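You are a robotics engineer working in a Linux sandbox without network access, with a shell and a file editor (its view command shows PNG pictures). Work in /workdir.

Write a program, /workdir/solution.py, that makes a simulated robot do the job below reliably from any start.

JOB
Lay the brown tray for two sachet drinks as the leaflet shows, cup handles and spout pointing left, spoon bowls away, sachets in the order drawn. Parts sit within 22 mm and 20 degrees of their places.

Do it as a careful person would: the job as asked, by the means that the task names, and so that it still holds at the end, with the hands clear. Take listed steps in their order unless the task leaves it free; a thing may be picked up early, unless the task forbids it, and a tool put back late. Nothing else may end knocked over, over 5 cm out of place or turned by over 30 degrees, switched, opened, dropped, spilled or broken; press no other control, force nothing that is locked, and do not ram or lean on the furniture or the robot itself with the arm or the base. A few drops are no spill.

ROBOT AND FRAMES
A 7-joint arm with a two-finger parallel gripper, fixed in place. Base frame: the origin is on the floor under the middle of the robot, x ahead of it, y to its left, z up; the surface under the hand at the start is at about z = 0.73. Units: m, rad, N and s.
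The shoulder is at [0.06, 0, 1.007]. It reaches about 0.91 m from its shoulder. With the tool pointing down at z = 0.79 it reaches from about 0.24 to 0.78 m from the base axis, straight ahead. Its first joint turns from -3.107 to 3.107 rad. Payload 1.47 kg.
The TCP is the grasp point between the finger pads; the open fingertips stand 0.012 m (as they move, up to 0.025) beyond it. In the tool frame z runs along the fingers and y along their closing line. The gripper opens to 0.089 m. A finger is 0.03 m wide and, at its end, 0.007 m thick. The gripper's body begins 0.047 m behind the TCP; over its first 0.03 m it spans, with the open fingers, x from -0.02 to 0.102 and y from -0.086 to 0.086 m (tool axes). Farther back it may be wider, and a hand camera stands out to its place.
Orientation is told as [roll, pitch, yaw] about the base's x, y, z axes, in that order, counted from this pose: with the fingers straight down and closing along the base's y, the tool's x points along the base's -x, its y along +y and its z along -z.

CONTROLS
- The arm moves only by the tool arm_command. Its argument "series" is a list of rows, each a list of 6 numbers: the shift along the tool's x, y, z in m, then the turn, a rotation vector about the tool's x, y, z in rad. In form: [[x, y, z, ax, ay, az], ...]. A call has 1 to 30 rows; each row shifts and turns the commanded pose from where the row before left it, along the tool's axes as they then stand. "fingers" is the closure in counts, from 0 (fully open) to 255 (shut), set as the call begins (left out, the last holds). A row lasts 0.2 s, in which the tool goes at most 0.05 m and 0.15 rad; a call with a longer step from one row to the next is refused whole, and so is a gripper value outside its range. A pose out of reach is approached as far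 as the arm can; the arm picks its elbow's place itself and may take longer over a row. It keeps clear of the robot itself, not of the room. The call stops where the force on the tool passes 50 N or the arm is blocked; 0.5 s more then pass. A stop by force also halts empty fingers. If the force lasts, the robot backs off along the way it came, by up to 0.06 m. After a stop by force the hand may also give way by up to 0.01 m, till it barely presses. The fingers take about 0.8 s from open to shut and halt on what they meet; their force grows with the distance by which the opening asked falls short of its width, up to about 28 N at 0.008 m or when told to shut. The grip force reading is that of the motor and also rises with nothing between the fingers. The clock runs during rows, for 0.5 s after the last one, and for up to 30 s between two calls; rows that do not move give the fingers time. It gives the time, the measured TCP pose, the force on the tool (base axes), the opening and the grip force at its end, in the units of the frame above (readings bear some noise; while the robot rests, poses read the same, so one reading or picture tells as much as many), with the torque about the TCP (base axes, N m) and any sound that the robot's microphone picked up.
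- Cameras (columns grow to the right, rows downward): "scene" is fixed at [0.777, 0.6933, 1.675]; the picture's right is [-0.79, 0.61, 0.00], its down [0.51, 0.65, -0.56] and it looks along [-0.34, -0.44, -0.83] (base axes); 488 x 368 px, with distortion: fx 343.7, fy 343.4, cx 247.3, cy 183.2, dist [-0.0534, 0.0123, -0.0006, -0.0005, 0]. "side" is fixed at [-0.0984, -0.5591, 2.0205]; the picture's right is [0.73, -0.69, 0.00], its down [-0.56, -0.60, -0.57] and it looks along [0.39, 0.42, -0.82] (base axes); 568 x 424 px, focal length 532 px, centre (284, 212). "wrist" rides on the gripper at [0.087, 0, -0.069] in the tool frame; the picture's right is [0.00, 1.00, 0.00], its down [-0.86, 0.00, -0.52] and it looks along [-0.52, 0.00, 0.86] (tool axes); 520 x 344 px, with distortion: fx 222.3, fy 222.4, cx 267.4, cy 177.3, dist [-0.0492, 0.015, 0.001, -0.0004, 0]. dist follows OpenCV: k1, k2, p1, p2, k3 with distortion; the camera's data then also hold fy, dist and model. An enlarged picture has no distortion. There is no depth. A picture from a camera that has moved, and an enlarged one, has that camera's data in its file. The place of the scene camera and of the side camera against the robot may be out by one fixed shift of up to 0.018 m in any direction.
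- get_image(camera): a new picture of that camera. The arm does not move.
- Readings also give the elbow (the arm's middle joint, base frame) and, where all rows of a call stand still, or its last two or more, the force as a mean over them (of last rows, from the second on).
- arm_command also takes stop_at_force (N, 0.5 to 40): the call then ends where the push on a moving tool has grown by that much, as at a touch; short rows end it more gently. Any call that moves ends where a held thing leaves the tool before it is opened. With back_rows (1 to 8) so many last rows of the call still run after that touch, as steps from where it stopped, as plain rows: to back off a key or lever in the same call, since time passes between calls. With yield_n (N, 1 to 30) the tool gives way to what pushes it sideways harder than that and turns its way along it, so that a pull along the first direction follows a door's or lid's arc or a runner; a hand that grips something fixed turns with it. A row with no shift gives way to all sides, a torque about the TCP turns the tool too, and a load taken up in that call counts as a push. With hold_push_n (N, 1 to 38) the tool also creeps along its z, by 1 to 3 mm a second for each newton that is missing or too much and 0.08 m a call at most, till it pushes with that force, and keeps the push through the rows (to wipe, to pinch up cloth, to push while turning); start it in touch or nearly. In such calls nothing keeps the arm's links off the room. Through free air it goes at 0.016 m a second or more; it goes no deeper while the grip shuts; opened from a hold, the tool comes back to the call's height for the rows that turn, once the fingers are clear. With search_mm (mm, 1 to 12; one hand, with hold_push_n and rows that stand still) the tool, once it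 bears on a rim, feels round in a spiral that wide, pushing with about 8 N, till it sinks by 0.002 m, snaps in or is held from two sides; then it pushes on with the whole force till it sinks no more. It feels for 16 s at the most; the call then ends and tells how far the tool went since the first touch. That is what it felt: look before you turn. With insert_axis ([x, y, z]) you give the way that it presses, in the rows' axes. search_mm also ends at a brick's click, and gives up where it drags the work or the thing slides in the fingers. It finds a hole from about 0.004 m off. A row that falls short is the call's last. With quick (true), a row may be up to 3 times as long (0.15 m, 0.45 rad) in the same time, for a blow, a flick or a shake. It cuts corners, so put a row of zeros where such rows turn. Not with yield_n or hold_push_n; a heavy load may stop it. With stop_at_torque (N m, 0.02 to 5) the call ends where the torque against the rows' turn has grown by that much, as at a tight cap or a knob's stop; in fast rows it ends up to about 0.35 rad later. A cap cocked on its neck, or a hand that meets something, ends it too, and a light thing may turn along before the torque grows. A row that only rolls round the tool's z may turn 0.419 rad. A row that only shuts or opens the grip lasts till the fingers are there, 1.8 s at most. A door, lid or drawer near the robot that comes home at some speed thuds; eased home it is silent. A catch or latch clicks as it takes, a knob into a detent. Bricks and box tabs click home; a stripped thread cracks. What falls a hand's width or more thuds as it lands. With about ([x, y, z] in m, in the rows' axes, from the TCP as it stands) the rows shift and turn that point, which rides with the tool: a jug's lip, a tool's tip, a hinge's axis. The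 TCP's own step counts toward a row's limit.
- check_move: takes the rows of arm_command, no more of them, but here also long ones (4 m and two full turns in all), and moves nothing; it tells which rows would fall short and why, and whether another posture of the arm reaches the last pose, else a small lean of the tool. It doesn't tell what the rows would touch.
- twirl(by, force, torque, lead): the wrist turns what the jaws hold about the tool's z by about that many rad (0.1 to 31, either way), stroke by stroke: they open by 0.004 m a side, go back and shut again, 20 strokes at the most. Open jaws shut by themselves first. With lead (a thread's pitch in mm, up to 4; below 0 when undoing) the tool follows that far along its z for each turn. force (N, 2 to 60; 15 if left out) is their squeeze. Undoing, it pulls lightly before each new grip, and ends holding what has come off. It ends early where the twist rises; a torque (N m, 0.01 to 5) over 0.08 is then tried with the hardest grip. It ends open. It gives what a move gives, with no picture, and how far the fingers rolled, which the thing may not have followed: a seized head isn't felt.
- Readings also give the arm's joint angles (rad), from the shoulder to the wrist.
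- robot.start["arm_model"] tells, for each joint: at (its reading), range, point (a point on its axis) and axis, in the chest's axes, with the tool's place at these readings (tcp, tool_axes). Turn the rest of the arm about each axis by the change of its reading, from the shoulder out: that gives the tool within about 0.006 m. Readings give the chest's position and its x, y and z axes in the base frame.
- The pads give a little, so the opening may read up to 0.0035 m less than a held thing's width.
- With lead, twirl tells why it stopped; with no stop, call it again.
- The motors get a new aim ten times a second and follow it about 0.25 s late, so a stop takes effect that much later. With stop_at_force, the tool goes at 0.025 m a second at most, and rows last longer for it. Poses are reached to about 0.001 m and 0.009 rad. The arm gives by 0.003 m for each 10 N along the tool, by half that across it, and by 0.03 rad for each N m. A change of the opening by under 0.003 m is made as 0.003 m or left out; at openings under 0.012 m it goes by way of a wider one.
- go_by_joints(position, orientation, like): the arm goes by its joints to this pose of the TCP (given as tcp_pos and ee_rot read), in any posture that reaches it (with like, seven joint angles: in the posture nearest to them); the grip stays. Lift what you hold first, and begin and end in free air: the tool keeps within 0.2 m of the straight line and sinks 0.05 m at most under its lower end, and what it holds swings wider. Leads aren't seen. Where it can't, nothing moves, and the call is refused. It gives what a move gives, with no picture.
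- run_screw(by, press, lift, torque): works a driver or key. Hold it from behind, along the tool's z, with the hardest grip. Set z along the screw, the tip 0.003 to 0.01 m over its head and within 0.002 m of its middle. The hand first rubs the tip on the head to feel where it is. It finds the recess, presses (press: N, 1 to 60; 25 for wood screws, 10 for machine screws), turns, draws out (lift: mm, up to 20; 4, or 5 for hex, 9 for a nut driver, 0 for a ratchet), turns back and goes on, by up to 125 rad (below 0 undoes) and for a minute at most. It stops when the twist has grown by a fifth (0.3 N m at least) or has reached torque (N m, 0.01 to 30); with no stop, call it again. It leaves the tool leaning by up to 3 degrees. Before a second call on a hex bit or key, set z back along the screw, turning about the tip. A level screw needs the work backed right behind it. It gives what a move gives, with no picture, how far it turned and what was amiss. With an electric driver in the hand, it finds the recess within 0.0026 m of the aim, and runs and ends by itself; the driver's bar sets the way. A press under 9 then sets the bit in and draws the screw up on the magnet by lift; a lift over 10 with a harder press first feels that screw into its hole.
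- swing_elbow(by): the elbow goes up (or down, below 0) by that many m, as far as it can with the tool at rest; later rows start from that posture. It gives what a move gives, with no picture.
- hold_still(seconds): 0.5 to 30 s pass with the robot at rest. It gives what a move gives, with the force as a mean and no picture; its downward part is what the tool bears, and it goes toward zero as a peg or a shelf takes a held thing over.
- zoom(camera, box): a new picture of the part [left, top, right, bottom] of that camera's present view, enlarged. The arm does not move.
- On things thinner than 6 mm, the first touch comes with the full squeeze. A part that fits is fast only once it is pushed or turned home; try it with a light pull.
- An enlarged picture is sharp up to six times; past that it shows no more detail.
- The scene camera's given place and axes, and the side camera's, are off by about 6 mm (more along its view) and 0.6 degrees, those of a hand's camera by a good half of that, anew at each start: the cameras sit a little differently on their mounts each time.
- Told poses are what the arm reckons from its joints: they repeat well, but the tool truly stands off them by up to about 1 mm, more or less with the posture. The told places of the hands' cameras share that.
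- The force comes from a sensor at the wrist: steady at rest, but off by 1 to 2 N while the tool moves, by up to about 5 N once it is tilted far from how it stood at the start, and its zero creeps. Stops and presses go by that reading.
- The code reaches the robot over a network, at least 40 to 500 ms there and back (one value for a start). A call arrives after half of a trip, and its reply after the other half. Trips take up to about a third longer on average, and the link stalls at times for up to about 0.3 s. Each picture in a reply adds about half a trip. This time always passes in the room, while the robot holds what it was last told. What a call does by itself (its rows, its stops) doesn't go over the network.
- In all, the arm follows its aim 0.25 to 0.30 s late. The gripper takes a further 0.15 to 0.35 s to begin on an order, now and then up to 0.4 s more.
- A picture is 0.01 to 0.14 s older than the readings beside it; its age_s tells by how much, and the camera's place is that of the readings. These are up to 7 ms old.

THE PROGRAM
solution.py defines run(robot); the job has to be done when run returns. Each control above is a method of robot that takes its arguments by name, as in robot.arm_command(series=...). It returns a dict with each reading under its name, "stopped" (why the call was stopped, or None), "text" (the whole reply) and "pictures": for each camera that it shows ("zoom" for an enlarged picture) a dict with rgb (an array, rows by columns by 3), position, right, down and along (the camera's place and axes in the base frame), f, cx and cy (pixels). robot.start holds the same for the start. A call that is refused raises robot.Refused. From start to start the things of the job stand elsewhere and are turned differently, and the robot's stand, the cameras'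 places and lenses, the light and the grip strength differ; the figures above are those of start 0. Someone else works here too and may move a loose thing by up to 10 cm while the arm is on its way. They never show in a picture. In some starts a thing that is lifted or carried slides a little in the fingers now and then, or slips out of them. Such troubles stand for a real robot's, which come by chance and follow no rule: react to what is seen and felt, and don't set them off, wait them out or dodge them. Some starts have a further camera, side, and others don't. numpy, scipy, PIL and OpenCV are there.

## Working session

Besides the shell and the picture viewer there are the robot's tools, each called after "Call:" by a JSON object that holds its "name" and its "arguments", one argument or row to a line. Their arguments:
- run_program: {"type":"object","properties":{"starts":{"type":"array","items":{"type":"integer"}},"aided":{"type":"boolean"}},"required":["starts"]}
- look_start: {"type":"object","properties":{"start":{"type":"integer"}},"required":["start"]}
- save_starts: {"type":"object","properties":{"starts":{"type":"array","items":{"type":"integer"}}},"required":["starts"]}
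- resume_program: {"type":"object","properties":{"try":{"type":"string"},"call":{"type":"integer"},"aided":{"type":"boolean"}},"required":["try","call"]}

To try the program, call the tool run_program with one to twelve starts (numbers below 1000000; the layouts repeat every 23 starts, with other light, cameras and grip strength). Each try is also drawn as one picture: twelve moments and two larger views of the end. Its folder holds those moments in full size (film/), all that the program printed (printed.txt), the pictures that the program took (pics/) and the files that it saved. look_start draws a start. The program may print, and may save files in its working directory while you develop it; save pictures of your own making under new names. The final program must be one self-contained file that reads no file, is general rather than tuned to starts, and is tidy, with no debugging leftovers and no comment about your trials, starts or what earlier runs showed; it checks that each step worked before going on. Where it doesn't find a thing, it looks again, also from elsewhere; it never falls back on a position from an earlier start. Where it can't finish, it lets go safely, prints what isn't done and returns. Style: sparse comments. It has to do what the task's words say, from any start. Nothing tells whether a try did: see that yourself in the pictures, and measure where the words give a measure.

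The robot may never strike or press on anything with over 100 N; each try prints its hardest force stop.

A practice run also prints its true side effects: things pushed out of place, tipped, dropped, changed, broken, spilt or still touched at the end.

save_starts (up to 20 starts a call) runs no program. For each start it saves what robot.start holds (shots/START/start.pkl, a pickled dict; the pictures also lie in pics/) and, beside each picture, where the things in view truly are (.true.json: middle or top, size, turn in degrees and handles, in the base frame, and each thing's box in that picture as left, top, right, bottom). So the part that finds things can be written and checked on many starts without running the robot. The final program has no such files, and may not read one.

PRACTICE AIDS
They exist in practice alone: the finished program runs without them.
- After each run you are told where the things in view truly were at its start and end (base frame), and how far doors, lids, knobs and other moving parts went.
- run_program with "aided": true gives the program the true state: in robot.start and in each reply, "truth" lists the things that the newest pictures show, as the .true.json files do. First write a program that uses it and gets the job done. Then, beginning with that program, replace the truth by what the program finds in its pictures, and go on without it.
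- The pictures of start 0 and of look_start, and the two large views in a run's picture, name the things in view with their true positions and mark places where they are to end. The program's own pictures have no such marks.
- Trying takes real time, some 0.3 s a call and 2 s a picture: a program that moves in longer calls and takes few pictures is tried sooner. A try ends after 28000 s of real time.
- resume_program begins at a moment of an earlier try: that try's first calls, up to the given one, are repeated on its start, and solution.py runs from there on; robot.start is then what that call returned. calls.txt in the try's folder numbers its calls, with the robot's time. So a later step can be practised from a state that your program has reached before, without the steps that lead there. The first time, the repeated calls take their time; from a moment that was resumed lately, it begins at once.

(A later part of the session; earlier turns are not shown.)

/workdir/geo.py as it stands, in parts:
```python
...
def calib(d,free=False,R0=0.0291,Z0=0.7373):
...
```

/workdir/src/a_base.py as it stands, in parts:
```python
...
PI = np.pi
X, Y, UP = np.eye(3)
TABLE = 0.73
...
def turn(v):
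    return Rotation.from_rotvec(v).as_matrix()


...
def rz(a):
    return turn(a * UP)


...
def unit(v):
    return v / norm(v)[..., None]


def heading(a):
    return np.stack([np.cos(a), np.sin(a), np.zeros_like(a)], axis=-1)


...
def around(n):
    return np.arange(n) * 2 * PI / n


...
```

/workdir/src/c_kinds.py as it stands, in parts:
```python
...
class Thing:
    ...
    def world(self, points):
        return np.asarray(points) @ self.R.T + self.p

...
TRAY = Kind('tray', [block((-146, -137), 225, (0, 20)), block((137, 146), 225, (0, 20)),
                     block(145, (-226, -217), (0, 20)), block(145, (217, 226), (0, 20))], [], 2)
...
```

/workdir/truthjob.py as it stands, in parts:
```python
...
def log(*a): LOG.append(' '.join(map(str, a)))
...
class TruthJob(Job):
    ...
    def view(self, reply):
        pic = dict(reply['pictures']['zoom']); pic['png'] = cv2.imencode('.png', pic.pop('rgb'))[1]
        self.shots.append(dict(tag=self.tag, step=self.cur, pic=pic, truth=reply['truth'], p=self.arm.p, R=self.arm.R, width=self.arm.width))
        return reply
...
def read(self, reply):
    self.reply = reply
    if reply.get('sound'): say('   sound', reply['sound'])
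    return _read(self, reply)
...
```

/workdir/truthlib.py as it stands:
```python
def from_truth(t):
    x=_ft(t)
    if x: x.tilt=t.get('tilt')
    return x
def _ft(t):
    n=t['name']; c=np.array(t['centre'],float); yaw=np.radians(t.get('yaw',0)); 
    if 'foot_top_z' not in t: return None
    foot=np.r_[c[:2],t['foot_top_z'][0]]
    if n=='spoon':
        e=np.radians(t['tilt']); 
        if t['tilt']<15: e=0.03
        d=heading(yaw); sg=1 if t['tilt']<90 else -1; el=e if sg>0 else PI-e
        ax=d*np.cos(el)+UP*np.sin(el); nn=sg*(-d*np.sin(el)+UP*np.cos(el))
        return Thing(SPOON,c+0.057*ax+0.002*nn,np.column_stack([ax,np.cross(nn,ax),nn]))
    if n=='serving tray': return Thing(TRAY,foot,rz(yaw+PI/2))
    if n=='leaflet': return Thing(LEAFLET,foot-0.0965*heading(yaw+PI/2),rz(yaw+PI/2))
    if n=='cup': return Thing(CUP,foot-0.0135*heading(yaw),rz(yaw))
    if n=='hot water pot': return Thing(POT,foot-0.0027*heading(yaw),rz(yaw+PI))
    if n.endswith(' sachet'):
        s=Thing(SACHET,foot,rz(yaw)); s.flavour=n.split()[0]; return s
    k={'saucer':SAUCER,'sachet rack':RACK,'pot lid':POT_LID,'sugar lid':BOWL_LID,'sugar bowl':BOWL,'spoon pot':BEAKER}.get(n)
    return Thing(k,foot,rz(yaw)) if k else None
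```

Call:
{"name": "run_program", "arguments": {
  "starts": [100,101,102,103,104,106,108,109,110,113],
  "aided": true
}}

```text
start 100: the program ran to its end; ended at 626 s after 290 calls; force stops 0; side effects: none; picture: runs/017_start100/film.png
truly, at the start (base frame, m): serving tray middle [0.47, -0.01, 0.74], turned -90.0 degrees; saucer middle [0.315, 0.378, 0.739], turned -114.0 degrees; cup middle [0.521, 0.297, 0.76], turned -27.0 degrees; spoon middle [0.584, 0.434, 0.809], turned -149.0 degrees; saucer middle [0.35, -0.35, 0.739], turned -84.0 degrees; cup middle [0.529, -0.314, 0.76], turned 25.0 degrees; spoon middle [0.583, 0.455, 0.809], turned 148.0 degrees; sachet rack middle [0.533, -0.475, 0.746], turned -6.0 degrees; orange sachet middle [0.696, -0.325, 0.775], turned -90.0 degrees; lemon sachet middle [0.632, -0.325, 0.775], turned -90.0 degrees; berry sachet middle [0.664, -0.325, 0.775], turned -90.0 degrees; hot water pot middle [0.723, 0.38, 0.776], turned -80.0 degrees; pot lid middle [0.365, 0.547, 0.743], turned -134.0 degrees; sugar bowl middle [0.746, -0.456, 0.757], turned -35.0 degrees; sugar lid middle [0.438, -0.559, 0.743], turned 19.0 degrees; spoon pot middle [0.598, 0.445, 0.78], turned -84.0 degrees
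truly, at the end (base frame, m): serving tray middle [0.47, -0.01, 0.74], turned -90.0 degrees; saucer middle [0.409, 0.129, 0.744], turned 134.0 degrees; cup middle [0.414, 0.144, 0.77], turned 88.0 degrees; spoon middle [0.427, -0.186, 0.742], turned 0.0 degrees; saucer middle [0.405, -0.08, 0.744], turned 33.0 degrees; cup middle [0.407, -0.072, 0.77], turned 90.0 degrees; spoon middle [0.427, 0.024, 0.742], turned 1.0 degrees; sachet rack middle [0.563, 0.133, 0.751], turned 1.0 degrees; orange sachet middle [0.563, 0.163, 0.78], turned 1.0 degrees; lemon sachet middle [0.562, 0.132, 0.78], turned 1.0 degrees; berry sachet middle [0.563, 0.1, 0.78], turned 1.0 degrees; hot water pot middle [0.56, -0.058, 0.781], turned -90.0 degrees; pot lid middle [0.56, -0.056, 0.834], turned 165.0 degrees; sugar bowl middle [0.565, -0.184, 0.762], turned 60.0 degrees; sugar lid middle [0.565, -0.184, 0.797], turned 60.0 degrees; leaflet middle [0.77, -0.033, 0.863], turned -96.0 degrees
truly, parts that move: light switch rocker turns from -7 (shut) to 7 (open) degrees: 7 at the start, 7 to 7 on the way, 7 at the end
    touched right saucer w 16.4 from grip [ -9.5 -22.7   7.3] stopped in row 11: the force on the tool changed b
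right saucer the fingers met something
   MOVED locate saucer [  5. -95.   0.] yaw -4 tilt 0

start 101: the program ran to its end; ended at 544 s after 280 calls; force stops 0; side effects: none; picture: runs/017_start101/film.png
truly, at the start (base frame, m): serving tray middle [0.42, 0.04, 0.74], turned -90.0 degrees; saucer middle [0.302, 0.377, 0.739], turned -104.0 degrees; cup middle [0.494, 0.356, 0.76], turned -3.0 degrees; spoon middle [0.493, 0.505, 0.809], turned -154.0 degrees; saucer middle [0.301, -0.301, 0.739], turned -98.0 degrees; cup middle [0.479, -0.264, 0.76], turned 25.0 degrees; spoon middle [0.493, 0.525, 0.809], turned 144.0 degrees; sachet rack middle [0.496, -0.431, 0.746], turned -93.0 degrees; orange sachet middle [0.646, -0.275, 0.775], turned -90.0 degrees; lemon sachet middle [0.582, -0.275, 0.775], turned -90.0 degrees; berry sachet middle [0.614, -0.275, 0.775], turned -90.0 degrees; hot water pot middle [0.649, 0.325, 0.776], turned -115.0 degrees; pot lid middle [0.295, 0.564, 0.743], turned 169.0 degrees; sugar bowl middle [0.607, -0.411, 0.757], turned -150.0 degrees; sugar lid middle [0.319, -0.467, 0.743], turned 119.0 degrees; leaflet middle [0.737, 0.002, 0.863], turned -78.0 degrees
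truly, at the end (base frame, m): serving tray middle [0.42, 0.04, 0.74], turned -90.0 degrees; saucer middle [0.36, 0.175, 0.744], turned 151.0 degrees; cup middle [0.363, 0.191, 0.77], turned 88.0 degrees; spoon middle [0.377, -0.135, 0.742], turned 0.0 degrees; saucer middle [0.36, -0.033, 0.744], turned -59.0 degrees; cup middle [0.363, -0.024, 0.77], turned 91.0 degrees; spoon middle [0.377, 0.074, 0.742], turned 0.0 degrees; sachet rack middle [0.509, 0.183, 0.751], turned 1.0 degrees; orange sachet middle [0.508, 0.213, 0.78], turned 1.0 degrees; lemon sachet middle [0.509, 0.185, 0.78], turned 1.0 degrees; berry sachet middle [0.509, 0.152, 0.78], turned 0.0 degrees; hot water pot middle [0.508, -0.008, 0.781], turned -90.0 degrees; pot lid middle [0.508, -0.005, 0.834], turned 105.0 degrees; sugar bowl middle [0.516, -0.132, 0.762], turned -165.0 degrees; sugar lid middle [0.516, -0.132, 0.797], turned 165.0 degrees; leaflet middle [0.737, 0.002, 0.863], turned -78.0 degrees

start 102: the program crashed; ended at 33 s after 22 calls; force stops 0; side effects: none; picture: runs/017_start102/film.png
truly, at the start (base frame, m): serving tray middle [0.42, -0.01, 0.74], turned -90.0 degrees; saucer middle [0.355, 0.307, 0.739], turned -92.0 degrees; cup middle [0.518, 0.309, 0.76], turned 5.0 degrees; spoon middle [0.462, 0.459, 0.809], turned -150.0 degrees; saucer middle [0.294, -0.358, 0.739], turned -89.0 degrees; cup middle [0.479, -0.314, 0.76], turned 25.0 degrees; spoon middle [0.461, 0.48, 0.809], turned 147.0 degrees; sachet rack middle [0.444, -0.475, 0.746], turned 8.0 degrees; orange sachet middle [0.646, -0.325, 0.775], turned -90.0 degrees; lemon sachet middle [0.582, -0.325, 0.775], turned -90.0 degrees; berry sachet middle [0.614,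 -0.325, 0.775], turned -90.0 degrees; hot water pot middle [0.699, 0.327, 0.776], turned 34.0 degrees; pot lid middle [0.281, 0.503, 0.743], turned 77.0 degrees; sugar bowl middle [0.557, -0.522, 0.757], turned -164.0 degrees; sugar lid middle [0.616, -0.431, 0.743], turned -78.0 degrees; spoon pot middle [0.476, 0.471, 0.78], turned -85.0 degrees
truly, at the end (base frame, m): serving tray middle [0.42, -0.01, 0.74], turned -90.0 degrees; saucer middle [0.355, 0.307, 0.739], turned -92.0 degrees; cup middle [0.518, 0.309, 0.76], turned 5.0 degrees; spoon middle [0.462, 0.459, 0.809], turned -150.0 degrees; saucer middle [0.294, -0.358, 0.739], turned -89.0 degrees; cup middle [0.479, -0.314, 0.76], turned 25.0 degrees; spoon middle [0.461, 0.48, 0.809], turned 147.0 degrees; sachet rack middle [0.444, -0.475, 0.746], turned 8.0 degrees; orange sachet middle [0.646, -0.325, 0.775], turned -90.0 degrees; lemon sachet middle [0.582, -0.325, 0.775], turned -90.0 degrees; berry sachet middle [0.614, -0.325, 0.775], turned -90.0 degrees; hot water pot middle [0.699, 0.327, 0.776], turned 34.0 degrees; pot lid middle [0.281, 0.503, 0.743], turned 77.0 degrees; sugar bowl middle [0.557, -0.522, 0.757], turned -164.0 degrees; sugar lid middle [0.616, -0.431, 0.743], turned -78.0 degrees; leaflet middle [0.71, 0.003, 0.863], turned -98.0 degrees
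truly, parts that move: light switch rocker turns from -7 (shut) to 7 (open) degrees: 7 at the start, 7 to 7 on the way, 7 at the end
calib 0 0.28 0.6 -1.5707963267948966 no place to look from
Traceback (most recent call last):
  File "solution.py", line 697, in run
    try: j.run()
         ~~~~~^^
  File "solution.py", line 588, in run
    self.survey()
    ~~~~~~~~~~~^^
  File "solution.py", line 649, in survey
    self.tag = 'leaflet'; self.update(self.look(guess.world([0.06, 0, 0.12]), 0.17, 0.42, slant=0.75, towards=0.0))
                                      ~~~~~~~~~^^^^^^^^^^^^^^^^^^^^^^^^^^^^^^^^^^^^^^^^^^^^^^^^^^^^^^^^^^^^^^^^^^^
  File "solution.py", line 519, in look
    raise Trouble('no place to look from')
<run_path>.Trouble: no place to look from

start 103: the program ran to its end; ended at 584 s after 311 calls; force stops 0; side effects: none; picture: runs/017_start103/film.png
truly, at the start (base frame, m): serving tray middle [0.47, -0.06, 0.74], turned -90.0 degrees; saucer middle [0.338, 0.295, 0.739], turned -86.0 degrees; cup middle [0.571, 0.282, 0.76], turned -2.0 degrees; spoon middle [0.529, 0.402, 0.809], turned -177.0 degrees; saucer middle [0.339, -0.412, 0.739], turned -5.0 degrees; cup middle [0.488, -0.374, 0.76], turned 96.0 degrees; spoon middle [0.538, 0.421, 0.809], turned 120.0 degrees; sachet rack middle [0.491, -0.547, 0.746], turned 117.0 degrees; orange sachet middle [0.696, -0.375, 0.775], turned -90.0 degrees; lemon sachet middle [0.632, -0.375, 0.775], turned -90.0 degrees; berry sachet middle [0.664, -0.375, 0.775], turned -90.0 degrees; hot water pot middle [0.704, 0.315, 0.776], turned -75.0 degrees; pot lid middle [0.385, 0.494, 0.743], turned -88.0 degrees; sugar bowl middle [0.677, -0.51, 0.757], turned 6.0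 degrees; sugar lid middle [0.326, -0.561, 0.743], turned 56.0 degrees
truly, at the end (base frame, m): serving tray middle [0.47, -0.06, 0.74], turned -90.0 degrees; saucer middle [0.411, 0.078, 0.744], turned 150.0 degrees; cup middle [0.415, 0.092, 0.77], turned 89.0 degrees; spoon middle [0.427, -0.236, 0.742], turned 1.0 degrees; saucer middle [0.405, -0.129, 0.744], turned 87.0 degrees; cup middle [0.404, -0.12, 0.77], turned 92.0 degrees; spoon middle [0.428, -0.03, 0.742], turned 5.0 degrees; sachet rack middle [0.558, 0.084, 0.751], turned 179.0 degrees; orange sachet middle [0.559, 0.115, 0.78], turned 0.0 degrees; lemon sachet middle [0.558, 0.082, 0.78], turned -1.0 degrees; berry sachet middle [0.558, 0.051, 0.78], turned -1.0 degrees; hot water pot middle [0.559, -0.107, 0.781], turned -91.0 degrees; pot lid middle [0.559, -0.105, 0.834], turned -135.0 degrees; sugar bowl middle [0.564, -0.233, 0.762], turned -25.0 degrees; sugar lid middle [0.563, -0.233, 0.797], turned 90.0 degrees; leaflet middle [0.771, -0.061, 0.863], turned -78.0 degrees
    lost sugar lid w 0.0 from grip [-0.2 -0.3 75.1] stopped in row 6: the held thing left the tool; th
sugar lid lost
    lost pot lid w 0.0 from grip [  66.6 -227.3  131.5] stopped in row 8: the held thing left the tool; th
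pot lid lost
   MOVED locate pot lid [  54. -181.    0.] yaw -4 tilt 0
    lost pot lid w 0.0 from grip [ 0.2 -0.4 85.9] stopped in row 7: the held thing left the tool; th
pot lid lost

start 104: the program ran to its end; ended at 591 s after 283 calls; force stops 0; side effects: none; picture: runs/017_start104/film.png
truly, at the start (base frame, m): serving tray middle [0.47, -0.01, 0.74], turned -90.0 degrees; saucer middle [0.356, 0.341, 0.739], turned -83.0 degrees; cup middle [0.526, 0.299, 0.76], turned -14.0 degrees; saucer middle [0.35, -0.339, 0.739], turned -82.0 degrees; cup middle [0.529, -0.314, 0.76], turned 25.0 degrees; spoon middle [0.507, 0.436, 0.809], turned 142.0 degrees; sachet rack middle [0.373, -0.501, 0.746], turned -44.0 degrees; orange sachet middle [0.696, -0.325, 0.775], turned -90.0 degrees; lemon sachet middle [0.632, -0.325, 0.775], turned -90.0 degrees; berry sachet middle [0.664, -0.325, 0.775], turned -90.0 degrees; hot water pot middle [0.795, 0.33, 0.776], turned -28.0 degrees; pot lid middle [0.378, 0.596, 0.743], turned -37.0 degrees; sugar bowl middle [0.613, -0.483, 0.757], turned 165.0 degrees; sugar lid middle [0.511, -0.527, 0.743], turned 3.0 degrees; leaflet middle [0.78, 0.006, 0.863], turned -83.0 degrees
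truly, at the end (base frame, m): serving tray middle [0.47, -0.01, 0.74], turned -90.0 degrees; saucer middle [0.405, 0.128, 0.744], turned 151.0 degrees; cup middle [0.409, 0.144, 0.77], turned 87.0 degrees; spoon middle [0.428, -0.186, 0.742], turned -1.0 degrees; saucer middle [0.408, -0.081, 0.744], turned 0.0 degrees; cup middle [0.411, -0.072, 0.77], turned 90.0 degrees; spoon middle [0.426, 0.026, 0.742], turned 1.0 degrees; sachet rack middle [0.561, 0.134, 0.751], turned 0.0 degrees; orange sachet middle [0.561, 0.168, 0.78], turned 0.0 degrees; lemon sachet middle [0.561, 0.132, 0.78], turned 0.0 degrees; berry sachet middle [0.561, 0.102, 0.78], turned -1.0 degrees; hot water pot middle [0.558, -0.058, 0.781], turned -91.0 degrees; pot lid middle [0.557, -0.054, 0.834], turned -103.0 degrees; sugar bowl middle [0.566, -0.181, 0.762], turned 164.0 degrees; sugar lid middle [0.566, -0.181, 0.797], turned 30.0 degrees; leaflet middle [0.78, 0.006, 0.863], turned -83.0 degrees
truly, parts that move: light switch rocker turns from -7 (shut) to 7 (open) degrees: 7 at the start, 7 to 7 on the way, 7 at the end

start 106: the program ran to its end; ended at 535 s after 280 calls; force stops 0; side effects: none; picture: runs/017_start106/film.png
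truly, at the start (base frame, m): serving tray middle [0.494, -0.023, 0.74], turned -90.0 degrees; saucer middle [0.344, 0.32, 0.739], turned -91.0 degrees; cup middle [0.529, 0.295, 0.76], turned -25.0 degrees; spoon middle [0.548, 0.416, 0.809], turned -168.0 degrees; saucer middle [0.353, -0.362, 0.739], turned -83.0 degrees; cup middle [0.528, -0.364, 0.76], turned 101.0 degrees; spoon middle [0.554, 0.435, 0.809], turned 129.0 degrees; sachet rack middle [0.762, -0.39, 0.746], turned 14.0 degrees; orange sachet middle [0.696, -0.325, 0.775], turned -90.0 degrees; lemon sachet middle [0.632, -0.325, 0.775], turned -90.0 degrees; berry sachet middle [0.664, -0.325, 0.775], turned -90.0 degrees; hot water pot middle [0.721, 0.331, 0.776], turned -43.0 degrees; pot lid middle [0.327, 0.584, 0.743], turned -109.0 degrees; sugar bowl middle [0.631, -0.504, 0.757], turned 62.0 degrees; sugar lid middle [0.42, -0.543, 0.743], turned -12.0 degrees; spoon pot middle [0.565, 0.422, 0.78], turned -102.0 degrees
truly, at the end (base frame, m): serving tray middle [0.494, -0.023, 0.74], turned -90.0 degrees; saucer middle [0.431, 0.116, 0.744], turned 136.0 degrees; cup middle [0.435, 0.131, 0.77], turned 88.0 degrees; spoon middle [0.45, -0.197, 0.742], turned -1.0 degrees; saucer middle [0.434, -0.096, 0.744], turned -1.0 degrees; cup middle [0.433, -0.086, 0.77], turned 88.0 degrees; spoon middle [0.451, 0.011, 0.742], turned 0.0 degrees; sachet rack middle [0.584, 0.121, 0.751], turned 179.0 degrees; orange sachet middle [0.585, 0.153, 0.78], turned -1.0 degrees; lemon sachet middle [0.584, 0.119, 0.78], turned -1.0 degrees; berry sachet middle [0.583, 0.089, 0.78], turned -1.0 degrees; hot water pot middle [0.582, -0.071, 0.781], turned -90.0 degrees; pot lid middle [0.581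, -0.068, 0.834], turned 165.0 degrees; sugar bowl middle [0.588, -0.195, 0.762], turned 59.0 degrees; sugar lid middle [0.587, -0.195, 0.797], turned 30.0 degrees; leaflet middle [0.764, -0.019, 0.863], turned -93.0 degrees
truly, parts that move: light switch rocker turns from -7 (shut) to 7 (open) degrees: 7 at the start, 7 to 7 on the way, 7 at the end

start 108: the program ran to its end; ended at 609 s after 275 calls; force stops 0; side effects: none; picture: runs/017_start108/film.png
truly, at the start (base frame, m): serving tray middle [0.42, -0.06, 0.74], turned -90.0 degrees; saucer middle [0.341, 0.273, 0.739], turned -90.0 degrees; cup middle [0.563, 0.241, 0.76], turned 4.0 degrees; spoon middle [0.516, 0.374, 0.809], turned -177.0 degrees; saucer middle [0.306, -0.39, 0.739], turned -95.0 degrees; cup middle [0.479, -0.364, 0.76], turned 25.0 degrees; spoon middle [0.525, 0.393, 0.809], turned 120.0 degrees; sachet rack middle [0.516, -0.511, 0.746], turned 11.0 degrees; orange sachet middle [0.646, -0.375, 0.775], turned -90.0 degrees; lemon sachet middle [0.582, -0.375, 0.775], turned -90.0 degrees; berry sachet middle [0.614, -0.375, 0.775], turned -90.0 degrees; hot water pot middle [0.737, 0.263, 0.776], turned 137.0 degrees; pot lid middle [0.303, 0.479, 0.743], turned 90.0 degrees; sugar bowl middle [0.661, -0.534, 0.757], turned -109.0 degrees; sugar lid middle [0.382, -0.553, 0.743], turned 54.0 degrees; leaflet middle [0.749, -0.106, 0.863], turned -97.0 degrees
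truly, at the end (base frame, m): serving tray middle [0.42, -0.06, 0.74], turned -90.0 degrees; saucer middle [0.358, 0.077, 0.744], turned 164.0 degrees; cup middle [0.363, 0.091, 0.77], turned 89.0 degrees; spoon middle [0.375, -0.235, 0.742], turned 0.0 degrees; saucer middle [0.363, -0.13, 0.744], turned -17.0 degrees; cup middle [0.365, -0.122, 0.77], turned 89.0 degrees; spoon middle [0.377, -0.028, 0.742], turned 2.0 degrees; sachet rack middle [0.509, 0.082, 0.751], turned 1.0 degrees; orange sachet middle [0.509, 0.116, 0.78], turned 1.0 degrees; lemon sachet middle [0.509, 0.081, 0.78], turned 1.0 degrees; berry sachet middle [0.509, 0.051, 0.78], turned -1.0 degrees; hot water pot middle [0.509, -0.109, 0.781], turned -89.0 degrees; pot lid middle [0.509, -0.106, 0.834], turned 18.0 degrees; sugar bowl middle [0.751, -0.561, 0.757], turned -113.0 degrees; sugar lid middle [0.382, -0.553, 0.743], turned 54.0 degrees; leaflet middle [0.749, -0.106, 0.863], turned -97.0 degrees
truly, parts that move: light switch rocker turns from -7 (shut) to 7 (open) degrees: 7 at the start, 7 to 7 on the way, 7 at the end
   MOVED confirm sugar bowl [ 90. -27.   0.] yaw -4 tilt 0
sugar bowl moved
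sugar bowl no way to move the sugar bowl
sugar bowl no way to move the sugar bowl
sugar lid no way to move the sugar lid
sugar lid no way to move the sugar lid
sugar lid no way to move the sugar lid

start 109: the program ran to its end; ended at 536 s after 282 calls; force stops 0; side effects: none; picture: runs/017_start109/film.png
truly, at the start (base frame, m): serving tray middle [0.47, 0.09, 0.74], turned -90.0 degrees; saucer middle [0.35, 0.414, 0.739], turned -91.0 degrees; cup middle [0.555, 0.391, 0.76], turned -8.0 degrees; spoon middle [0.529, 0.535, 0.809], turned -127.0 degrees; saucer middle [0.322, -0.269, 0.739], turned 52.0 degrees; cup middle [0.508, -0.237, 0.76], turned 13.0 degrees; spoon middle [0.52, 0.553, 0.809], turned 170.0 degrees; sachet rack middle [0.596, -0.367, 0.746], turned -115.0 degrees; orange sachet middle [0.696, -0.225, 0.775], turned -90.0 degrees; lemon sachet middle [0.632, -0.225, 0.775], turned -90.0 degrees; berry sachet middle [0.664, -0.225, 0.775], turned -90.0 degrees; hot water pot middle [0.736, 0.421, 0.776], turned -79.0 degrees; pot lid middle [0.317, 0.591, 0.743], turned 83.0 degrees; sugar bowl middle [0.721, -0.37, 0.757], turned 130.0 degrees; sugar lid middle [0.394, -0.443, 0.743], turned -173.0 degrees; spoon pot middle [0.537, 0.55, 0.78], turned -61.0 degrees
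truly, at the end (base frame, m): serving tray middle [0.47, 0.09, 0.74], turned -90.0 degrees; saucer middle [0.41, 0.226, 0.744], turned 121.0 degrees; cup middle [0.414, 0.24, 0.77], turned 88.0 degrees; spoon middle [0.427, -0.085, 0.742], turned 0.0 degrees; saucer middle [0.408, 0.017, 0.744], turned 89.0 degrees; cup middle [0.41, 0.026, 0.77], turned 92.0 degrees; spoon middle [0.428, 0.123, 0.742], turned 0.0 degrees; sachet rack middle [0.561, 0.233, 0.751], turned 0.0 degrees; orange sachet middle [0.561, 0.264, 0.78], turned 0.0 degrees; lemon sachet middle [0.561, 0.235, 0.78], turned 0.0 degrees; berry sachet middle [0.56, 0.199, 0.78], turned 0.0 degrees; hot water pot middle [0.56, 0.041, 0.781], turned -91.0 degrees; pot lid middle [0.559, 0.044, 0.834], turned 14.0 degrees; sugar bowl middle [0.566, -0.082, 0.762], turned 106.0 degrees; sugar lid middle [0.565, -0.082, 0.797], turned -135.0 degrees; leaflet middle [0.795, 0.075, 0.863], turned -89.0 degrees
truly, parts that move: light switch rocker turns from -7 (shut) to 7 (open) degrees: 7 at the start, 7 to 7 on the way, 7 at the end

start 110: the program ran to its end; ended at 635 s after 290 calls; force stops 0; side effects: none; picture: runs/017_start110/film.png
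truly, at the start (base frame, m): serving tray middle [0.47, 0.09, 0.74], turned -90.0 degrees; saucer middle [0.379, 0.413, 0.739], turned -91.0 degrees; cup middle [0.557, 0.395, 0.76], turned -22.0 degrees; spoon middle [0.536, 0.55, 0.809], turned -150.0 degrees; saucer middle [0.349, -0.247, 0.739], turned -83.0 degrees; cup middle [0.529, -0.214, 0.76], turned 25.0 degrees; spoon middle [0.536, 0.571, 0.809], turned 147.0 degrees; sachet rack middle [0.519, -0.35, 0.746], turned -12.0 degrees; orange sachet middle [0.696, -0.225, 0.775], turned -90.0 degrees; lemon sachet middle [0.632, -0.225, 0.775], turned -90.0 degrees; berry sachet middle [0.664, -0.225, 0.775], turned -90.0 degrees; hot water pot middle [0.738, 0.464, 0.776], turned -160.0 degrees; pot lid middle [0.345, 0.57, 0.744], turned -93.0 degrees; sugar bowl middle [0.658, -0.346, 0.757], turned -78.0 degrees; sugar lid middle [0.375, -0.389, 0.743], turned -157.0 degrees
truly, at the end (base frame, m): serving tray middle [0.47, 0.09, 0.74], turned -90.0 degrees; saucer middle [0.409, 0.228, 0.744], turned 106.0 degrees; cup middle [0.414, 0.243, 0.77], turned 90.0 degrees; spoon middle [0.427, -0.085, 0.742], turned 0.0 degrees; saucer middle [0.409, 0.021, 0.744], turned 14.0 degrees; cup middle [0.411, 0.03, 0.77], turned 90.0 degrees; spoon middle [0.427, 0.115, 0.742], turned 7.0 degrees; sachet rack middle [0.559, 0.234, 0.751], turned 1.0 degrees; orange sachet middle [0.558, 0.264, 0.78], turned 1.0 degrees; lemon sachet middle [0.559, 0.236, 0.78], turned 1.0 degrees; berry sachet middle [0.559, 0.203, 0.78], turned 0.0 degrees; hot water pot middle [0.558, 0.043, 0.781], turned -90.0 degrees; pot lid middle [0.558, 0.046, 0.834], turned -150.0 degrees; sugar bowl middle [0.564, -0.081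, 0.762], turned -76.0 degrees; sugar lid middle [0.564, -0.081, 0.797], turned -121.0 degrees; leaflet middle [0.736, 0.09, 0.863], turned -88.0 degrees
truly, parts that move: light switch rocker turns from -7 (shut) to 7 (open) degrees: 7 at the start, 7 to 7 on the way, 7 at the end
    touched right saucer w 15.6 from grip [ -2.1 -24.6   2.8] stopped in row 12: the force on the tool changed b
right saucer the fingers met something
   MOVED locate saucer [ 24. -36.   0.] yaw -2 tilt 0

start 113: the program ran to its end; ended at 578 s after 282 calls; force stops 0; side effects: none; picture: runs/017_start113/film.png
truly, at the start (base frame, m): serving tray middle [0.47, -0.06, 0.74], turned -90.0 degrees; saucer middle [0.359, 0.271, 0.739], turned -94.0 degrees; cup middle [0.568, 0.247, 0.76], turned -21.0 degrees; spoon middle [0.529, 0.39, 0.809], turned -159.0 degrees; saucer middle [0.362, -0.445, 0.739], turned -93.0 degrees; cup middle [0.529, -0.364, 0.76], turned 25.0 degrees; spoon middle [0.532, 0.411, 0.809], turned 139.0 degrees; sachet rack middle [0.493, -0.581, 0.746], turned 88.0 degrees; orange sachet middle [0.696, -0.375, 0.775], turned -90.0 degrees; lemon sachet middle [0.632, -0.375, 0.775], turned -90.0 degrees; berry sachet middle [0.664, -0.375, 0.775], turned -90.0 degrees; hot water pot middle [0.784, 0.29, 0.776], turned -71.0 degrees; pot lid middle [0.392, 0.45, 0.743], turned -150.0 degrees; sugar bowl middle [0.578, -0.492, 0.757], turned 87.0 degrees; sugar lid middle [0.33, -0.581, 0.743], turned -112.0 degrees; spoon pot middle [0.545, 0.399, 0.78], turned -93.0 degrees
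truly, at the end (base frame, m): serving tray middle [0.47, -0.06, 0.74], turned -90.0 degrees; saucer middle [0.412, 0.075, 0.744], turned -178.0 degrees; cup middle [0.416, 0.09, 0.77], turned 88.0 degrees; spoon middle [0.427, -0.235, 0.742], turned 0.0 degrees; saucer middle [0.407, -0.131, 0.744], turned 1.0 degrees; cup middle [0.409, -0.122, 0.77], turned 91.0 degrees; spoon middle [0.428, -0.026, 0.742], turned 0.0 degrees; sachet rack middle [0.559, 0.083, 0.751], turned 180.0 degrees; orange sachet middle [0.56, 0.114, 0.78], turned 0.0 degrees; lemon sachet middle [0.559, 0.084, 0.78], turned 0.0 degrees; berry sachet middle [0.559, 0.049, 0.78], turned 0.0 degrees; hot water pot middle [0.558, -0.109, 0.781], turned -90.0 degrees; pot lid middle [0.557, -0.106, 0.834], turned 135.0 degrees; sugar bowl middle [0.564, -0.232, 0.762], turned 91.0 degrees; sugar lid middle [0.565, -0.233, 0.797], turned -76.0 degrees; leaflet middle [0.791, -0.054, 0.863], turned -92.0 degrees
truly, parts that move: light switch rocker turns from -7 (shut) to 7 (open) degrees: 7 at the start, 7 to 7 on the way, 7 at the end
```

```bash
cd /workdir; ls runs/017_start100; for s in 100 101 102 103 104 106 108 109 110 113; do cp runs/017_start$s/shots.pkl data/s$s.pkl; done; cat > sh.py <<'E'
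import pickle,sys,cv2,numpy as np
def load(s):
    d=pickle.load(open(f'data/s{s}.pkl','rb'))
    for x in d: x['pic']['rgb']=cv2.imdecode(x['pic'].pop('png'),1)
    return d
def sheet(ims,cols,name,w=390,labels=None):
    ims=[cv2.resize(i,(w,int(w*2/3)),interpolation=cv2.INTER_AREA if w<520 else cv2.INTER_CUBIC) for i in ims]
    if labels:
        for i,l in zip(ims,labels): cv2.putText(i,l,(3,14),0,0.45,(255,0,0),1)
    while len(ims)%cols: ims.append(ims[0]*0)
    cv2.imwrite(name,np.vstack([np.hstack(ims[i:i+cols]) for i in range(0,len(ims),cols)])[...,::-1])
E
python - <<'E'
from sh import *
d=load(100); print([(i,x['tag'],x['step'][:9]) for i,x in enumerate(d)][:30], len(d))
sel=[x for x in d if x['tag'] in('flavour','leaflet')]+[x for x in d if x['tag']=='confirm']
sheet([x['pic']['rgb'] for x in sel][:16],4,'pics/t.png',labels=[x['tag']+' '+x['step'] for x in sel])
E
```

```text
calls.txt
film
film.png
log.txt
pics
printed.txt
shots.pkl
solution.py
[(0, 'survey', ''), (1, 'survey', ''), (2, 'survey', ''), (3, 'survey', ''), (4, 'survey', ''), (5, 'calib', ''), (6, 'calib', ''), (7, 'calib', ''), (8, 'calib', ''), (9, 'calib', ''), (10, 'calib', ''), (11, 'flavour', ''), (12, 'leaflet', ''), (13, 'spoon', ''), (14, 'locate', ''), (15, 'confirm', 'left sauc'), (16, 'inhand', 'left sauc'), (17, 'locate', 'left sauc'), (18, 'locate', 'left sauc'), (19, 'locate', 'right sau'), (20, 'confirm', 'right sau'), (21, 'inhand', 'right sau'), (22, 'locate', 'right sau'), (23, 'locate', 'right sau'), (24, 'second', 'right sau'), (25, 'confirm', 'right spo'), (26, 'inhand', 'right spo'), (27, 'locate', 'right spo'), (28, 'second', 'right spo'), (29, 'locate', 'right spo')] 75
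```

View /workdir/pics/t.png

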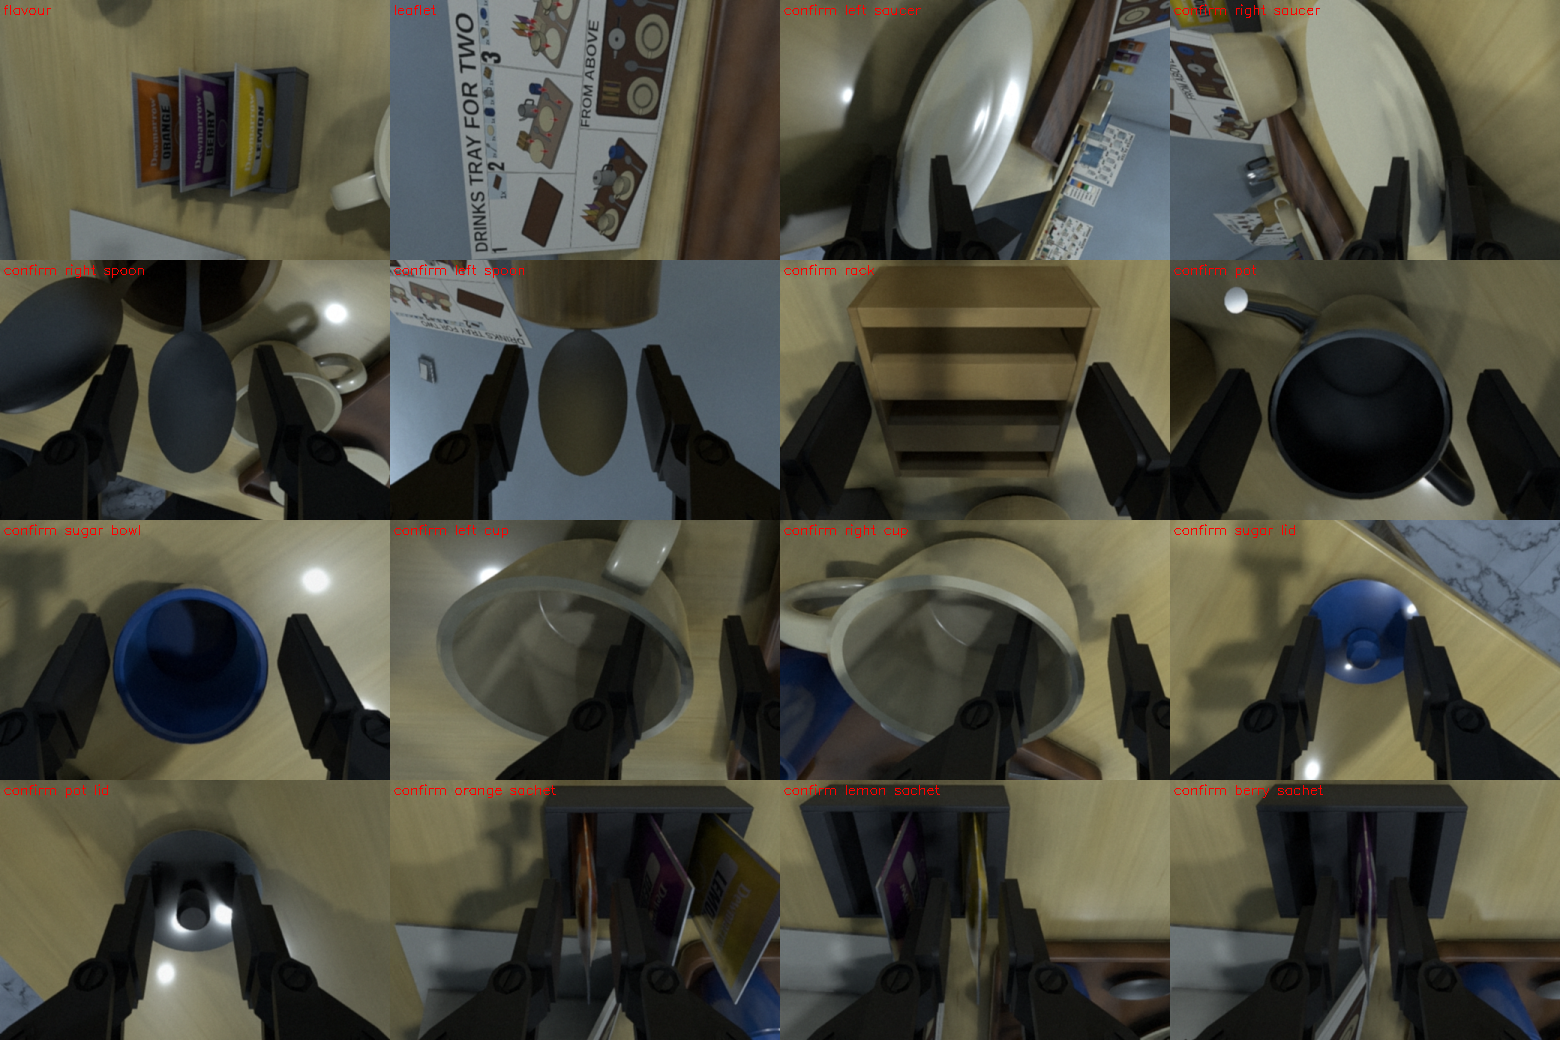

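```bash
cd /workdir && python - <<'E'
from sh import *
exec(open('src/a_base.py').read())
out=[]
for s in (100,101,108,110):
    d=load(s); x=[x for x in d if x['tag']=='leaflet'][0]; t=[t for y in d for t in y['truth'] if t['name']=='leaflet'][0]
    yaw=np.radians(t['yaw'])+PI/2; foot=np.r_[t['centre'][:2],TABLE]-0.0965*heading(yaw); c=x['pic']
    u,v=np.meshgrid(np.arange(230,-230,-0.66)/1e3,np.arange(310,-20,-0.66)/1e3)
    P=foot+(np.stack([v*np.sin(0.47),u,v*np.cos(0.47)],-1))@rz(yaw).T
    q=(P-c['position'])@np.column_stack([c['right'],c['down'],c['along']]); uv=(q[...,:2]/q[...,2:]*c['f']+[c['cx'],c['cy']]).astype(np.float32)
    out.append(cv2.remap(c['rgb'],uv[...,0],uv[...,1],cv2.INTER_CUBIC))
cv2.imwrite('pics/t.png',np.vstack([np.hstack(out[:2]),np.hstack(out[2:])])[...,::-1])
d=load(103); sel=[x for i,x in enumerate(d) if i and x['tag'] in('locate','second') and (d[i-1]['tag']=='inhand' or d[i-2]['tag']=='inhand' and x['tag']=='second')]
sheet([x['pic']['rgb'] for x in sel][:16],4,'pics/t2.png',labels=[x['tag']+' '+x['step'] for x in sel])
E
```

```text
(no output)
```

View /workdir/pics/t.png

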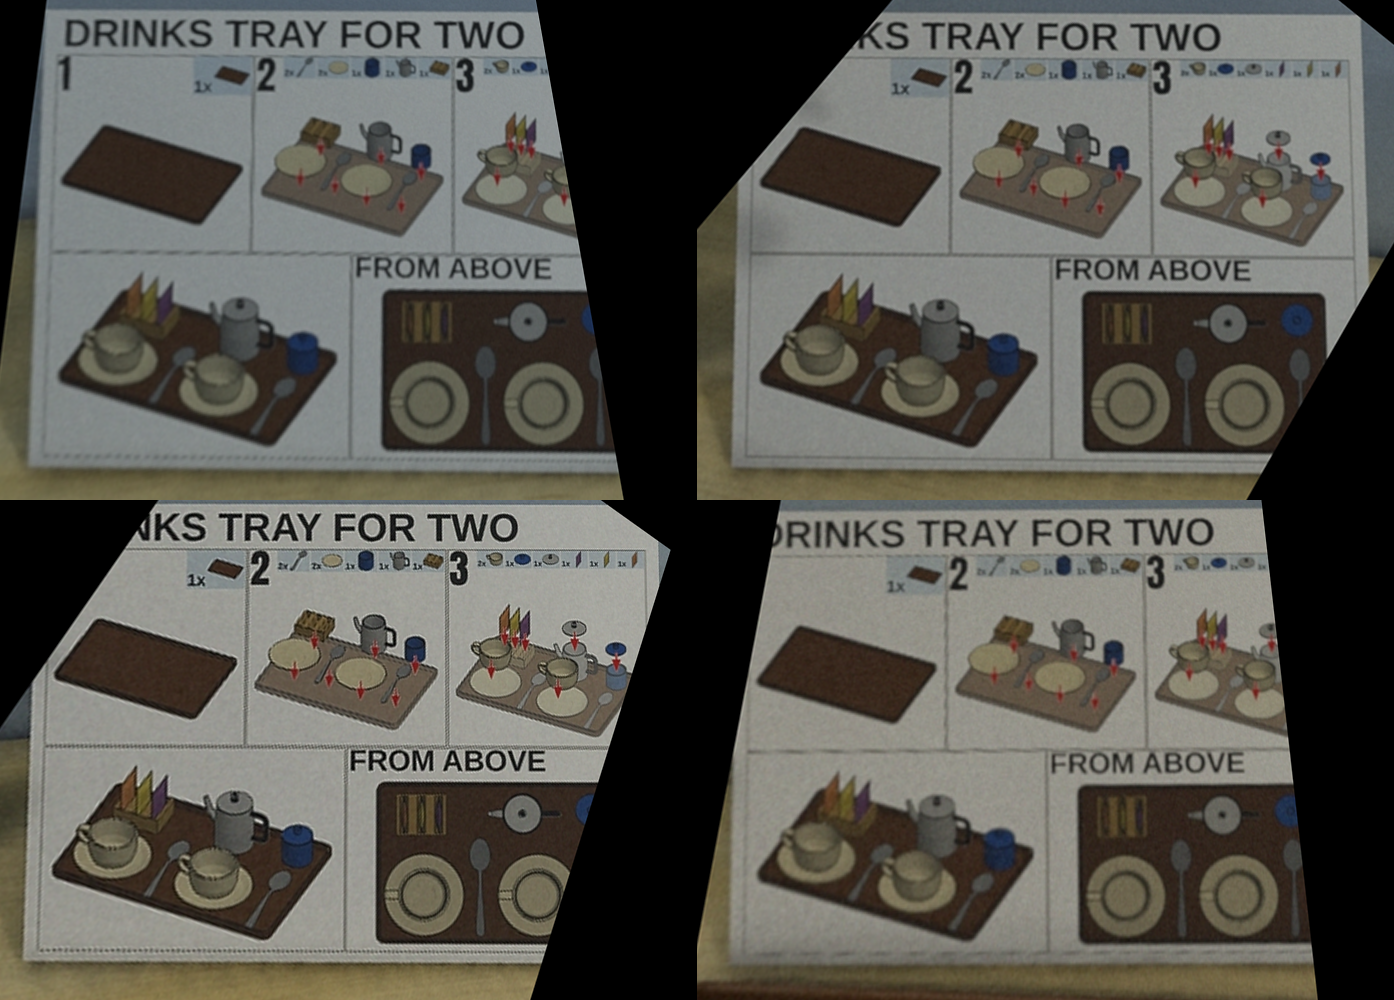

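View /workdir/pics/t2.png

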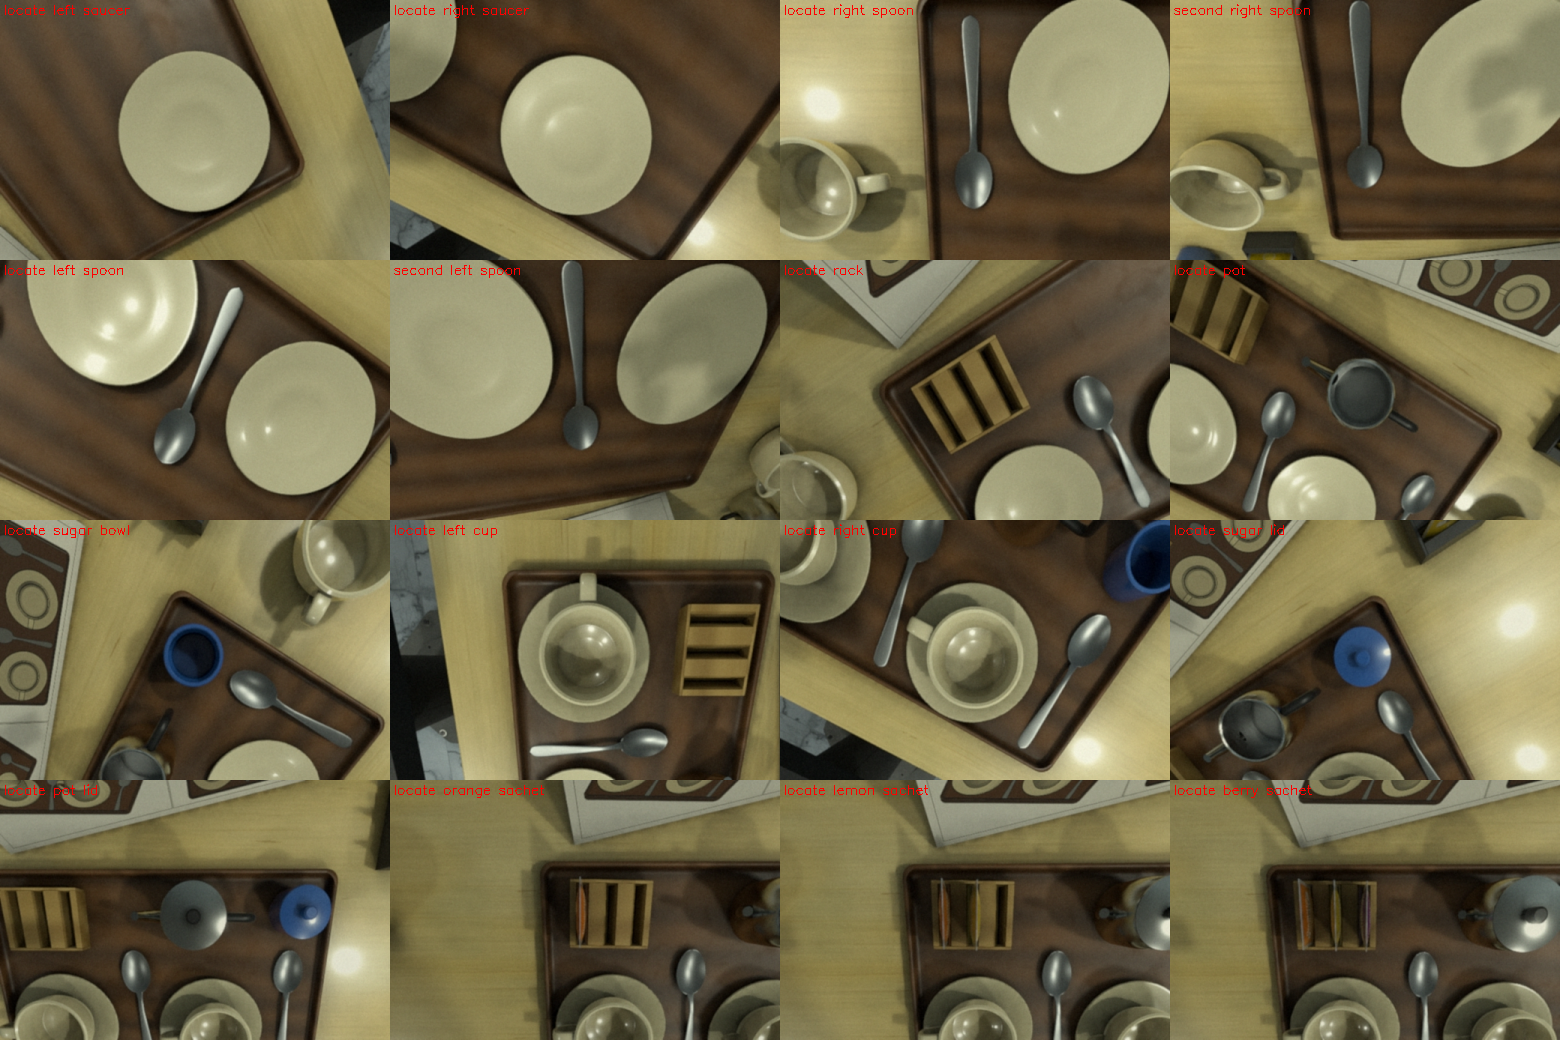

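```bash
cd /workdir && cat > src/c_looks.py <<'E'


# Looks: what the camera should see. A colour is (log green, log blue/green, log red/green), less that of the table.

def edges(points, normals, contrast, signed=True, drop=0):
    """Rows of edge tests: a point in mm, the way out of the thing, and weights for the colour step into it.

    Where the wall below an edge has the thing's own colour and faces the camera, the outline lies `drop` mm lower.
    """
    points = np.array(points, float)
    rest = np.tile([*contrast, signed, drop / 1000], (len(points), 1))
    return np.hstack([points / 1000, np.broadcast_to(unit(np.array(normals, float)), points.shape), rest])


def circle(radius, z, n=8):
    return radius * heading(around(n) + 0.1) + z * UP


def ring(radius, z, contrast, n=32, **options):
    return edges(circle(radius, z, n), circle(1, 0, n), contrast, **options)


def sides(start, end, n, across, contrast, **options):
    """A straight edge and its mirror image across the axis `across`."""
    points = np.linspace(start, end, n)
    return np.vstack([edges(points, across, contrast, **options),
                      edges(points * (1 - 2 * across), -across, contrast, **options)])


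def oblong(x, y, z, n, contrast, **options):
    return np.vstack([sides((x, -0.85 * y, z), (x, 0.85 * y, z), n, X, contrast, **options),
                      sides((-0.85 * x, y, z), (0.85 * x, y, z), n, Y, contrast, **options)])


def patches(points, colour):
    """Rows of colour tests: a point in mm, the colour expected there and its spread."""
    return np.hstack([np.array(points) / 1000, np.tile(np.ravel(colour), (len(points), 1))])
E
cat > src/e_eyes.py <<'E'


# Seeing

class View:
    def __init__(self, picture):
        logs = np.log(cv2.GaussianBlur(picture['rgb'].astype(np.float32), (0, 0), 0.8) + 6)
        self.colours = logs @ np.float32([[0, 0, 1], [1, -1, -1], [0, 1, 0]])
        self.p, self.R = np.array(picture['position']), np.column_stack([picture[k] for k in ('right', 'down', 'along')])
        self.f, self.centre = picture['f'], np.array([picture['cx'], picture['cy']])


class Eyes:
    """Fits the looks of things to pictures."""

    def __init__(self):
        self.mount = np.zeros(6)
        self.table = np.zeros(3, np.float32)

    def camera(self, view):
        return view.p + view.R @ self.mount[:3], view.R @ turn(self.mount[3:])

    def sample(self, view, points):
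        """The colours at rows of points; not a number outside the picture."""
        p, R = self.camera(view)
        v = (points - np.float32(p)) @ np.float32(R)
        pixels = np.float32(v[..., :2] * (view.f / np.maximum(v[..., 2:], 0.01)) + np.float32(view.centre))
        return cv2.remap(view.colours, pixels, None, cv2.INTER_LINEAR, borderValue=(np.nan,) * 3) - self.table
E
cat > vt.py <<'E'
import sys,os,time,glob
from sh import *
for f in ('a_base','b_shapes','c_looks','c_kinds','e_eyes'): exec(open(f'src/{f}.py').read())
exec(open('truthlib.py').read())
np.set_printoptions(precision=2,suppress=True,linewidth=190)
ALL=[100,101,103,104,106,108,109,110,113]
def truths(x): return [t for t in (from_truth(t) for t in x['truth'] if 'centre' in t) if t and abs(t.p[1])<0.75]
def tablecol(e,d):
    g=np.array([[x,y,TABLE] for x in np.arange(0.3,0.8,0.01) for y in np.arange(-0.5,0.5,0.01) if abs(y)>0.25])
    e.table=np.zeros(3,np.float32)
    e.table=np.nanmedian(np.vstack([e.sample(View(x['pic']),g[None])[0] for x in d[:5]]),axis=0)
E
cat > t1.py <<'E'
exec(open('vt.py').read())
import geo
out={}
for s in ALL:
    d=load(s); e=Eyes(); tablecol(e,d)
    x,t,res=geo.calib(dict(things=d[0]['truth']+[t for y in d[:11] for t in y['truth']],shots=d))
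    out[s]=(x[:6],e.table)
    tr=[t for t in truths(d[0]) if t.kind is TRAY][0]
    P=tr.world([[-0.165,y,0] for y in np.linspace(-.2,.2,9)]+[[0.16,y,0] for y in np.linspace(-.2,.2,9)])
    ls=[np.nanmedian(e.sample(View(y['pic']),P[None])[0,:,0]) for y in d if y['tag']=='locate' and np.isfinite(e.sample(View(y['pic']),P[None])).sum()>9]
    print(s,e.table,x[:3]*1e3,np.degrees(x[3:6]),(x[6:8]-t['centre'][:2])*1e3,'res %.2f'%res,'table l pct',np.percentile(ls,[0,25,50,75,100]))
pickle.dump(out,open('data/cal.pkl','wb'))
E
python t1.py 2>&1 | grep -v Warn
```

```text
100 [ 4.68 -0.28  0.03] [-0.53  0.16  0.94] [-0.19 -0.31  1.06] [-0.19 -0.15] res 0.11 table l pct [-0.36 -0.03  0.05  0.1   0.27]
101 [ 4.67 -0.31  0.07] [-0.31  4.81  0.96] [ 0.02 -0.   -0.3 ] [-0.32 -0.18] res 0.13 table l pct [-0.55 -0.19 -0.16  0.02  0.14]
103 [ 4.76 -0.44  0.07] [ 2.37 -0.78 -1.26] [ 0.07  0.01 -0.  ] [ 1.22 -0.13] res 0.18 table l pct [-0.13  0.04  0.05  0.18  0.25]
104 [ 4.8  -0.33  0.08] [0.81 0.41 7.24] [ 0.31 -0.07 -0.  ] [-0.36 -0.69] res 0.21 table l pct [-0.34 -0.07 -0.04  0.06  0.11]
106 [ 4.73 -0.29  0.09] [-0.4  -2.56  4.34] [-0.21 -0.1  -0.01] [ 0.82 -0.03] res 0.11 table l pct [-0.48 -0.22 -0.17  0.07  0.17]
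108 [ 4.78 -0.33  0.08] [ 0.89 -3.    1.28] [0.13 0.16 0.03] [-0.14  0.1 ] res 0.17 table l pct [-0.21  0.04  0.11  0.14  0.2 ]
109 [ 4.8  -0.25  0.06] [ 1.3   1.91 -1.35] [-0.11 -0.11 -0.  ] [ 1.07 -0.49] res 0.10 table l pct [-0.59 -0.14 -0.03 -0.    0.2 ]
110 [ 4.8  -0.34  0.09] [-0.03 -3.66 -3.63] [-0.56 -0.03  0.01] [ 1.13 -0.47] res 0.10 table l pct [-0.43 -0.28 -0.21 -0.01  0.17]
113 [ 4.74 -0.34  0.09] [ 1.35  0.84 -0.08] [-0.21  0.57 -0.01] [0.86 0.1 ] res 0.11 table l pct [-0.62 -0.26 -0.19  0.07  0.17]
```

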